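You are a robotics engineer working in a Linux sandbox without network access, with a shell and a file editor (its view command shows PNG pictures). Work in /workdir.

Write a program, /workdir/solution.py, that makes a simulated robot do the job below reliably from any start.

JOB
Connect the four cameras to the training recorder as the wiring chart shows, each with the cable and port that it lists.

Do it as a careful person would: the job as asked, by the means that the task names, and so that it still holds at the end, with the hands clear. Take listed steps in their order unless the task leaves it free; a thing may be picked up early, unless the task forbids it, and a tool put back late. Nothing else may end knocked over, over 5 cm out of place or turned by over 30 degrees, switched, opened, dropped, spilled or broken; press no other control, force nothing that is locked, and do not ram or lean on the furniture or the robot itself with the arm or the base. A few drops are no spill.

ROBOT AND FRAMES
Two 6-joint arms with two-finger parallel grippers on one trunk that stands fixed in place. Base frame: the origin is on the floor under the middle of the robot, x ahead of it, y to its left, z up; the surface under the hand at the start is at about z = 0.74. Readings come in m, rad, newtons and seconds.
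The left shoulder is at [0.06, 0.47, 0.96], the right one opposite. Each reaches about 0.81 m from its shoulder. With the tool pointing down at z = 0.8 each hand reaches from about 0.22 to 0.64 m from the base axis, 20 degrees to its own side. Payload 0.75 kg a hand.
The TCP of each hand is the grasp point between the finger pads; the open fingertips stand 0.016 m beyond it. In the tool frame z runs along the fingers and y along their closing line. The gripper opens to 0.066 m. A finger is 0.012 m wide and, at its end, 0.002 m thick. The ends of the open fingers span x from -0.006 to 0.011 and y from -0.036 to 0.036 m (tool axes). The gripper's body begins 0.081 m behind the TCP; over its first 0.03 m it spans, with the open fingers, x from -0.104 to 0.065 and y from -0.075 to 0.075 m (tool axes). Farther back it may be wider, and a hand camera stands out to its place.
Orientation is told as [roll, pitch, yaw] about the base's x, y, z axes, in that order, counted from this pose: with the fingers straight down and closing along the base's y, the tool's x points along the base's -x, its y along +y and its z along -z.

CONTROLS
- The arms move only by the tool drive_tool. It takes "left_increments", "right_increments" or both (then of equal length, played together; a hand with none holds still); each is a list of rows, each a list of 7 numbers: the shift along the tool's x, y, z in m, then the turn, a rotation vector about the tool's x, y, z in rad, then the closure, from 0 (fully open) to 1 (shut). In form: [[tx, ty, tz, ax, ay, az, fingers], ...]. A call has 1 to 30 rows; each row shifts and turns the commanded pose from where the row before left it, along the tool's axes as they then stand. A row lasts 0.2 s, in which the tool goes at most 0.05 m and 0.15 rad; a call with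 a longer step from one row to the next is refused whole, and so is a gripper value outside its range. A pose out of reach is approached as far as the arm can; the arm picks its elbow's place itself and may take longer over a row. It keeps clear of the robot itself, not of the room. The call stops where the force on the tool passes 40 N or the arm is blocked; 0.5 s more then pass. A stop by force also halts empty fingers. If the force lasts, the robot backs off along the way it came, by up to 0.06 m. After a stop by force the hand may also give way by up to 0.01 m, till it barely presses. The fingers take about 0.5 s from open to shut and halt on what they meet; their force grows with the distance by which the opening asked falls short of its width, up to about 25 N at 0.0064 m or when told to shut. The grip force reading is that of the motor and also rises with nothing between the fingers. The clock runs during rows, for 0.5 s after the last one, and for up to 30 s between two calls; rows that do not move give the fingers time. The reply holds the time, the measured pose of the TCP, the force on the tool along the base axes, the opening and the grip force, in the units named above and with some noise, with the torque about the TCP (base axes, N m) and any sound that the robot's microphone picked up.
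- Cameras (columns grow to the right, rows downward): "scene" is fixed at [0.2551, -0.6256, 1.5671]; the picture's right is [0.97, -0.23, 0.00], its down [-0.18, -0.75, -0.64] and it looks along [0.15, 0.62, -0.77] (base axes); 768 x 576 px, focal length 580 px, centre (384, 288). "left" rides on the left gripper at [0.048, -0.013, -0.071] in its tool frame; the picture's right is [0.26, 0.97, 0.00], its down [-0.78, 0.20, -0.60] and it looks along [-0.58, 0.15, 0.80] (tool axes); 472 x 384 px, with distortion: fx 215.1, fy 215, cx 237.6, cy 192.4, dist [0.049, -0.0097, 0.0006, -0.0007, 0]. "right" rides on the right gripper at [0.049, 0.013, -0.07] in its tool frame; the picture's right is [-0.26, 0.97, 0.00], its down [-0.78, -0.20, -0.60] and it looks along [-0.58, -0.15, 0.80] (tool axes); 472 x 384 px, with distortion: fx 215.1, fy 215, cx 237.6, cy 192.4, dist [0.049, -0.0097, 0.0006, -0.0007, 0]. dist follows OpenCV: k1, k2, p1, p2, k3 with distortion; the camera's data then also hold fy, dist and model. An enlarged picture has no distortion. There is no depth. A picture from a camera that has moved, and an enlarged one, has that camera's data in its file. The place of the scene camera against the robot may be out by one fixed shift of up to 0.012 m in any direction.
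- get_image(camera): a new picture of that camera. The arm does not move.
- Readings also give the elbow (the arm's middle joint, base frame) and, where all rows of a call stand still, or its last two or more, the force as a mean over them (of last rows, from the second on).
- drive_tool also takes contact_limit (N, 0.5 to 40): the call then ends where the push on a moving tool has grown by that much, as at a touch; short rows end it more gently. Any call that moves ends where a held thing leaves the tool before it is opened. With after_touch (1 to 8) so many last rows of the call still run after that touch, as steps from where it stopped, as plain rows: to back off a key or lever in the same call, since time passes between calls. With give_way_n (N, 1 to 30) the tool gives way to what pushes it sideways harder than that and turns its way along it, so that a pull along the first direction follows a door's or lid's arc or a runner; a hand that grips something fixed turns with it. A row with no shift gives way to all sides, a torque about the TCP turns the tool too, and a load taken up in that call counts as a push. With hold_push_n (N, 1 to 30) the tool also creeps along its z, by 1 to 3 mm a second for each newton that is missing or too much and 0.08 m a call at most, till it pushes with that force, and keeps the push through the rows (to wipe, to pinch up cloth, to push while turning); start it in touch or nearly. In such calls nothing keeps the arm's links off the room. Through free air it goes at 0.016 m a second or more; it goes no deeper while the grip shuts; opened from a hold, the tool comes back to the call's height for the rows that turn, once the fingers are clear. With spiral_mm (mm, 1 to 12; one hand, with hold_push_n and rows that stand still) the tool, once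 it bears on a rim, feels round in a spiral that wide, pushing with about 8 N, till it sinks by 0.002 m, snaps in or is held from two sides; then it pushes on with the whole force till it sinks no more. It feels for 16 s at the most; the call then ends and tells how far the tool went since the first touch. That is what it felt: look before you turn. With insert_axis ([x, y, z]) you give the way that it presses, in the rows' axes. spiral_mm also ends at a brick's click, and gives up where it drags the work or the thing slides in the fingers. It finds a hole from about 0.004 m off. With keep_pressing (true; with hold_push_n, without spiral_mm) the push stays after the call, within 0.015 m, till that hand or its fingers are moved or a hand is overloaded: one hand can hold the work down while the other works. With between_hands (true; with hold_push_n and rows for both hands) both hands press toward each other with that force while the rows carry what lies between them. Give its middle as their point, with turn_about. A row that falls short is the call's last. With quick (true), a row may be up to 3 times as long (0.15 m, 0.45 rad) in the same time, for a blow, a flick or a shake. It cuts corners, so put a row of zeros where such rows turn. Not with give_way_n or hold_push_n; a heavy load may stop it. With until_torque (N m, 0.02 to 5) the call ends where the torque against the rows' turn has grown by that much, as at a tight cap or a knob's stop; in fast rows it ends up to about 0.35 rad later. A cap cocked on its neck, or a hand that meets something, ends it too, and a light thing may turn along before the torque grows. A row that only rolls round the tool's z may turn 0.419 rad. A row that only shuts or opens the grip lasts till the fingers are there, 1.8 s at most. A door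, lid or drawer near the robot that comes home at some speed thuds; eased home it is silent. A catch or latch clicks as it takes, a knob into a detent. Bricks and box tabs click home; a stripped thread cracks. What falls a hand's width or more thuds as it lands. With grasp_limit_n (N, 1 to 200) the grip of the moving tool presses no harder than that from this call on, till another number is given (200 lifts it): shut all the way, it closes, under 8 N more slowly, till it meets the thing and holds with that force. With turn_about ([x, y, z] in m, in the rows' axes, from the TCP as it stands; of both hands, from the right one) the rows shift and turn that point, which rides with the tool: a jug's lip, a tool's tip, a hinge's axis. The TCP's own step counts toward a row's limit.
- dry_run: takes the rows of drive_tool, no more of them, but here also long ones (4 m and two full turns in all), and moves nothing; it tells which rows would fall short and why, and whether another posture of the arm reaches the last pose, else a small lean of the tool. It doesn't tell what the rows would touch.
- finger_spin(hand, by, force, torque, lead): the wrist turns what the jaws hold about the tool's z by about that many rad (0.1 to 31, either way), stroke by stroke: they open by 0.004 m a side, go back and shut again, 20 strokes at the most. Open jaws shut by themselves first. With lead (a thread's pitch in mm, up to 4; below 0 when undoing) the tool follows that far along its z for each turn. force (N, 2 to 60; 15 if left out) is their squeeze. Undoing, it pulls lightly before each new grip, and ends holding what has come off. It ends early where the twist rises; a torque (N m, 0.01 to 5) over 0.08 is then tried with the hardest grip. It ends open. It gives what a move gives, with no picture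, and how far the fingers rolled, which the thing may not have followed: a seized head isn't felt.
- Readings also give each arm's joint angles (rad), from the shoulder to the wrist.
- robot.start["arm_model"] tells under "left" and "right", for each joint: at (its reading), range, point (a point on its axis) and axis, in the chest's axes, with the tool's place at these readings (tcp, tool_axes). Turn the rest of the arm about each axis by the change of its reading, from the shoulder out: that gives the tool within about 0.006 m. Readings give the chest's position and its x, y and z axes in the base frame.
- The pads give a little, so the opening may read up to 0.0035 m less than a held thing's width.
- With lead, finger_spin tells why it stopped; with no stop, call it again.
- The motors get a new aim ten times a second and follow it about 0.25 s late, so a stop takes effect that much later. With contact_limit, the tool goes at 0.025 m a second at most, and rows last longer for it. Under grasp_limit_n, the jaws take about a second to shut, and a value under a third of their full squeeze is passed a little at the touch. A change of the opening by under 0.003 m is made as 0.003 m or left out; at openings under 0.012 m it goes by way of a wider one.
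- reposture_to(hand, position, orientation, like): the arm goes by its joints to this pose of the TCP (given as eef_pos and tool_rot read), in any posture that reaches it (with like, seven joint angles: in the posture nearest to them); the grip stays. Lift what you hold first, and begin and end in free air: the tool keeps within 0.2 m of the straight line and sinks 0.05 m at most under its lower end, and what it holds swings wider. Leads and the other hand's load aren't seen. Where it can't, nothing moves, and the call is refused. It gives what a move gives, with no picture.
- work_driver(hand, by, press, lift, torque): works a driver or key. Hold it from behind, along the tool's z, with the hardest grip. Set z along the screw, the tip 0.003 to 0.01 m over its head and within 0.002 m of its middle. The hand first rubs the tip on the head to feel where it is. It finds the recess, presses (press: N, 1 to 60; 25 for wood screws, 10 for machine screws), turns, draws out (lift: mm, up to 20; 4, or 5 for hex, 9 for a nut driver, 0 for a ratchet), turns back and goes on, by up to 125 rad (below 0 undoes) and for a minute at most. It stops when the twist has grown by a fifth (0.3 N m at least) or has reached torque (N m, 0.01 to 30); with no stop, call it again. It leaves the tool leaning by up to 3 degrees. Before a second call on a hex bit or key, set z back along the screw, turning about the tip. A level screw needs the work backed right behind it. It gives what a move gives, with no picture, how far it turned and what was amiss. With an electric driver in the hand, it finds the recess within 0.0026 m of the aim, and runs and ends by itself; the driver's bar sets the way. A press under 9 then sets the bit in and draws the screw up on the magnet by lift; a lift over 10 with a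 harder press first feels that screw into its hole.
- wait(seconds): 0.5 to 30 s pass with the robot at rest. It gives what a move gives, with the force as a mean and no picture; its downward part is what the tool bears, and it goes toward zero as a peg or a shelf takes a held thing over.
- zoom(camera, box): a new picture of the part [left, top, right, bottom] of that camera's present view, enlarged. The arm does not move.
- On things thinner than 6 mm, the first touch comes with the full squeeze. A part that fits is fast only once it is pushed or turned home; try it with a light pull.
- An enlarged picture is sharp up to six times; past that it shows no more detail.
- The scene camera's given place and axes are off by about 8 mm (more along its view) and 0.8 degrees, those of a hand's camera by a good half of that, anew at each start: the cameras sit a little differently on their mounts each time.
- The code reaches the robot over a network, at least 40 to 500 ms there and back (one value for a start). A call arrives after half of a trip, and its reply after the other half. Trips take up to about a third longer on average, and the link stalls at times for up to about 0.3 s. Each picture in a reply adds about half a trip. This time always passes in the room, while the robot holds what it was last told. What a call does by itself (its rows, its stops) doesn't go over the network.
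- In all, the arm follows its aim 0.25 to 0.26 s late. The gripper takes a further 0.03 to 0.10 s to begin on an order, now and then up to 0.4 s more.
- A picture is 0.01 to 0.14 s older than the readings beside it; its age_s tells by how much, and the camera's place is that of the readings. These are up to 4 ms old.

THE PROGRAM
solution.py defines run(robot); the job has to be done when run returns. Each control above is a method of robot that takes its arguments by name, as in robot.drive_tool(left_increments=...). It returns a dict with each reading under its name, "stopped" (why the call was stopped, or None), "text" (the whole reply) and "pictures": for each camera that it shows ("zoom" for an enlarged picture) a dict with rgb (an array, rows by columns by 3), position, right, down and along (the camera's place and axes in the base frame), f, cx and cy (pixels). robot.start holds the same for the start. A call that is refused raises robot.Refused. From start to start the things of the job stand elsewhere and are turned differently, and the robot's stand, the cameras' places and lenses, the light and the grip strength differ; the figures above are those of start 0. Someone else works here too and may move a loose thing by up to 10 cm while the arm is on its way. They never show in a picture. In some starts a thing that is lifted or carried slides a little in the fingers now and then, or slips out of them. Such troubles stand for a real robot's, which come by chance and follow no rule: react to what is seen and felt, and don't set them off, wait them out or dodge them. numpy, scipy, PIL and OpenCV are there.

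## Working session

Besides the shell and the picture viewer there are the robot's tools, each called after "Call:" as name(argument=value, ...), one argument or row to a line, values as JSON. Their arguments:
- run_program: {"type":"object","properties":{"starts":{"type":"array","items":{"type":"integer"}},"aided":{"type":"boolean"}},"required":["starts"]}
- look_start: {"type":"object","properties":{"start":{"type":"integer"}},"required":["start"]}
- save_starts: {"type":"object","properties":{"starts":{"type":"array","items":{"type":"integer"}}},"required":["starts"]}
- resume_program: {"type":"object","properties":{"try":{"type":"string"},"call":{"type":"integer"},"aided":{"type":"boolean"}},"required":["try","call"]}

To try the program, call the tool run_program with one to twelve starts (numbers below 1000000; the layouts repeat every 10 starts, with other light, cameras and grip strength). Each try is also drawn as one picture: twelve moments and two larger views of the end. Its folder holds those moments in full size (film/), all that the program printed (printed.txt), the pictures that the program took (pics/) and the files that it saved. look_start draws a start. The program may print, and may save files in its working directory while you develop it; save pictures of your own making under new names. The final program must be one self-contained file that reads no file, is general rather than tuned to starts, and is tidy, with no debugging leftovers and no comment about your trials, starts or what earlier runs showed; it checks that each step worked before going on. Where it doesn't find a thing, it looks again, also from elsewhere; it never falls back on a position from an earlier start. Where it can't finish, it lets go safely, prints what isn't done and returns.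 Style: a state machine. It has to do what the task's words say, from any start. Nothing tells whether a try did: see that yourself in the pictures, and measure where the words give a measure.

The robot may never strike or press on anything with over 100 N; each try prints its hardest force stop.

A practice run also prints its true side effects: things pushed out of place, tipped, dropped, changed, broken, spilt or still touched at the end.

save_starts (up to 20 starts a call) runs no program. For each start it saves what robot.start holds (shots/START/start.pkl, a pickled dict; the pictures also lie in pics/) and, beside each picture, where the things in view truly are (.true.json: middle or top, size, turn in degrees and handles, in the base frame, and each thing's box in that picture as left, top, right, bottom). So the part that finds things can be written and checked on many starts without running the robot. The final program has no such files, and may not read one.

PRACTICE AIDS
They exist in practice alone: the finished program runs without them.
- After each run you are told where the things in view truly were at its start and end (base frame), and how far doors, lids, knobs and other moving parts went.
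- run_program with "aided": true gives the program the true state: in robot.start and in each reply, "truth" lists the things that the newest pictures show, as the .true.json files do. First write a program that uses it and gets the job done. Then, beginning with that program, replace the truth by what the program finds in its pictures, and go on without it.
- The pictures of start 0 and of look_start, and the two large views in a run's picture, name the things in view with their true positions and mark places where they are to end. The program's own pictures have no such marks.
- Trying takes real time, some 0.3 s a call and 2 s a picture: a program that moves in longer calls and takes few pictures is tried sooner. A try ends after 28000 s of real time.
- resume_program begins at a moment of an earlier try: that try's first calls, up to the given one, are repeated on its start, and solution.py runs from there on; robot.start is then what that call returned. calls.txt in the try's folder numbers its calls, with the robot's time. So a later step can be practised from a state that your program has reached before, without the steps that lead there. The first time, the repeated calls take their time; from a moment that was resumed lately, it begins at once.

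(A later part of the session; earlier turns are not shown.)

View /workdir/runs/078_start609/film.png

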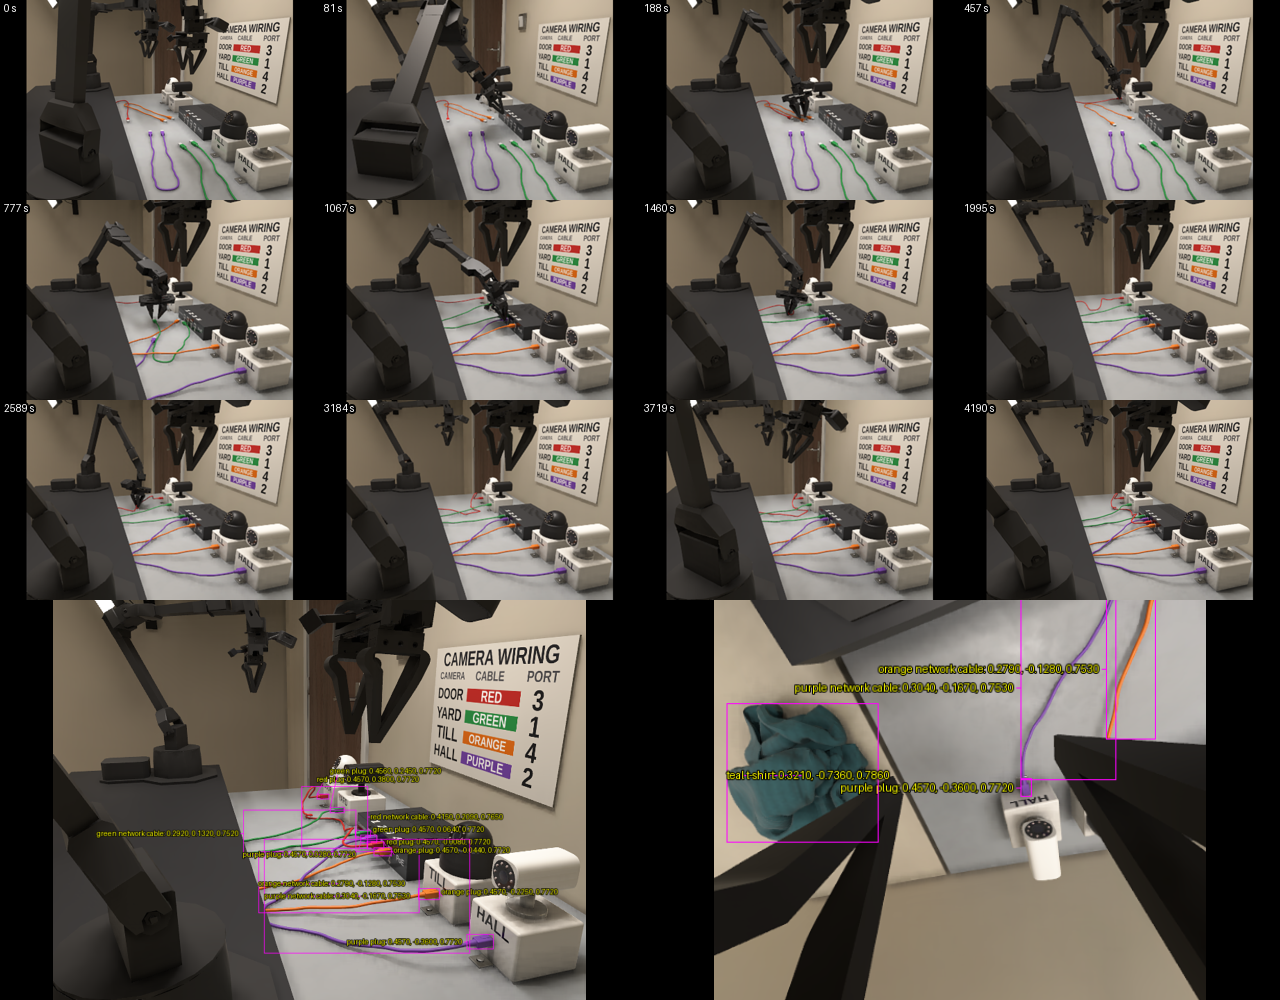

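View /workdir/runs/078_start600/film.png

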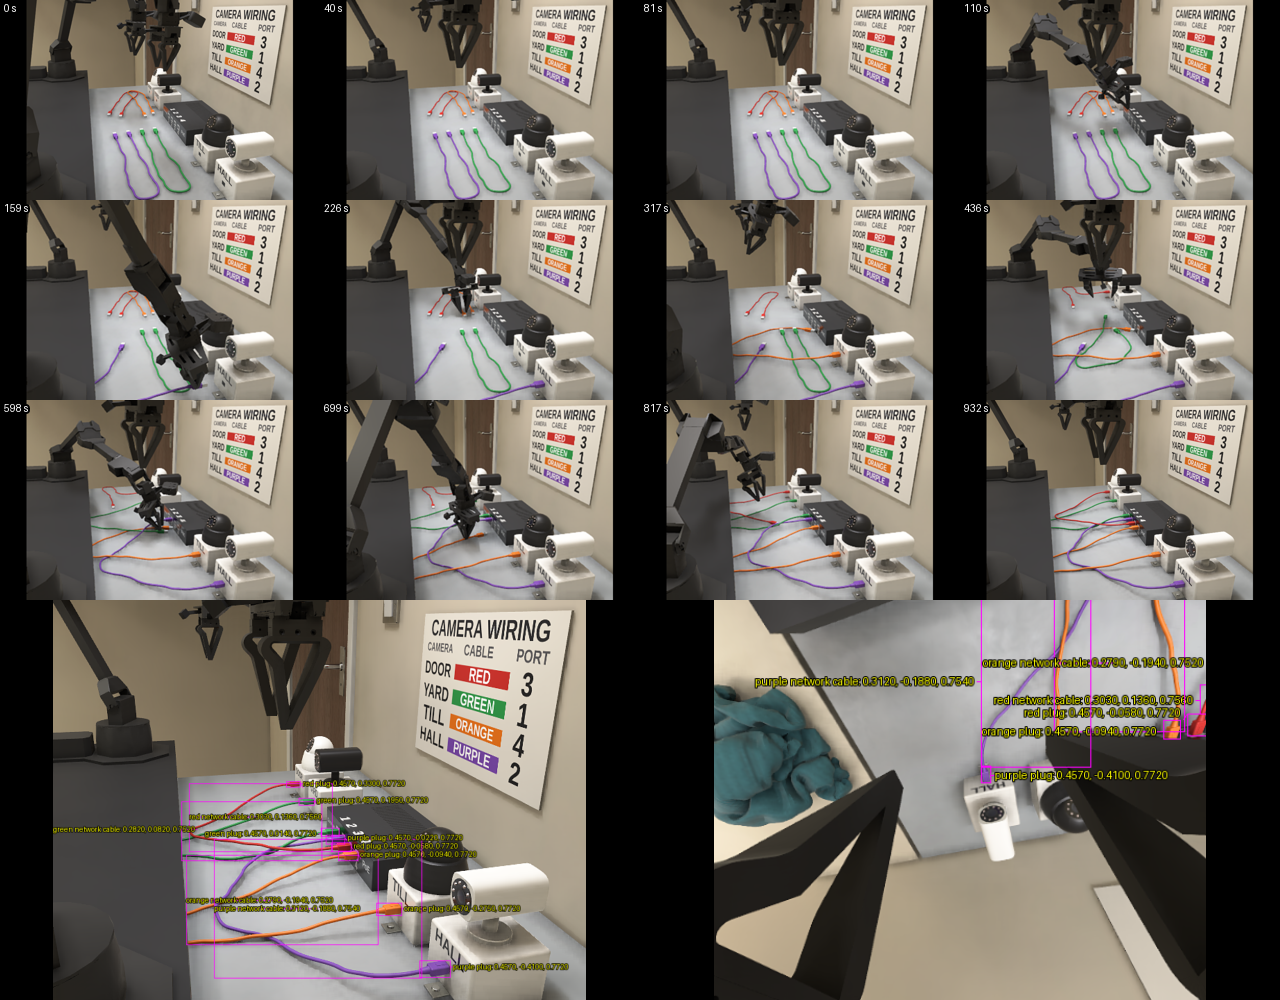

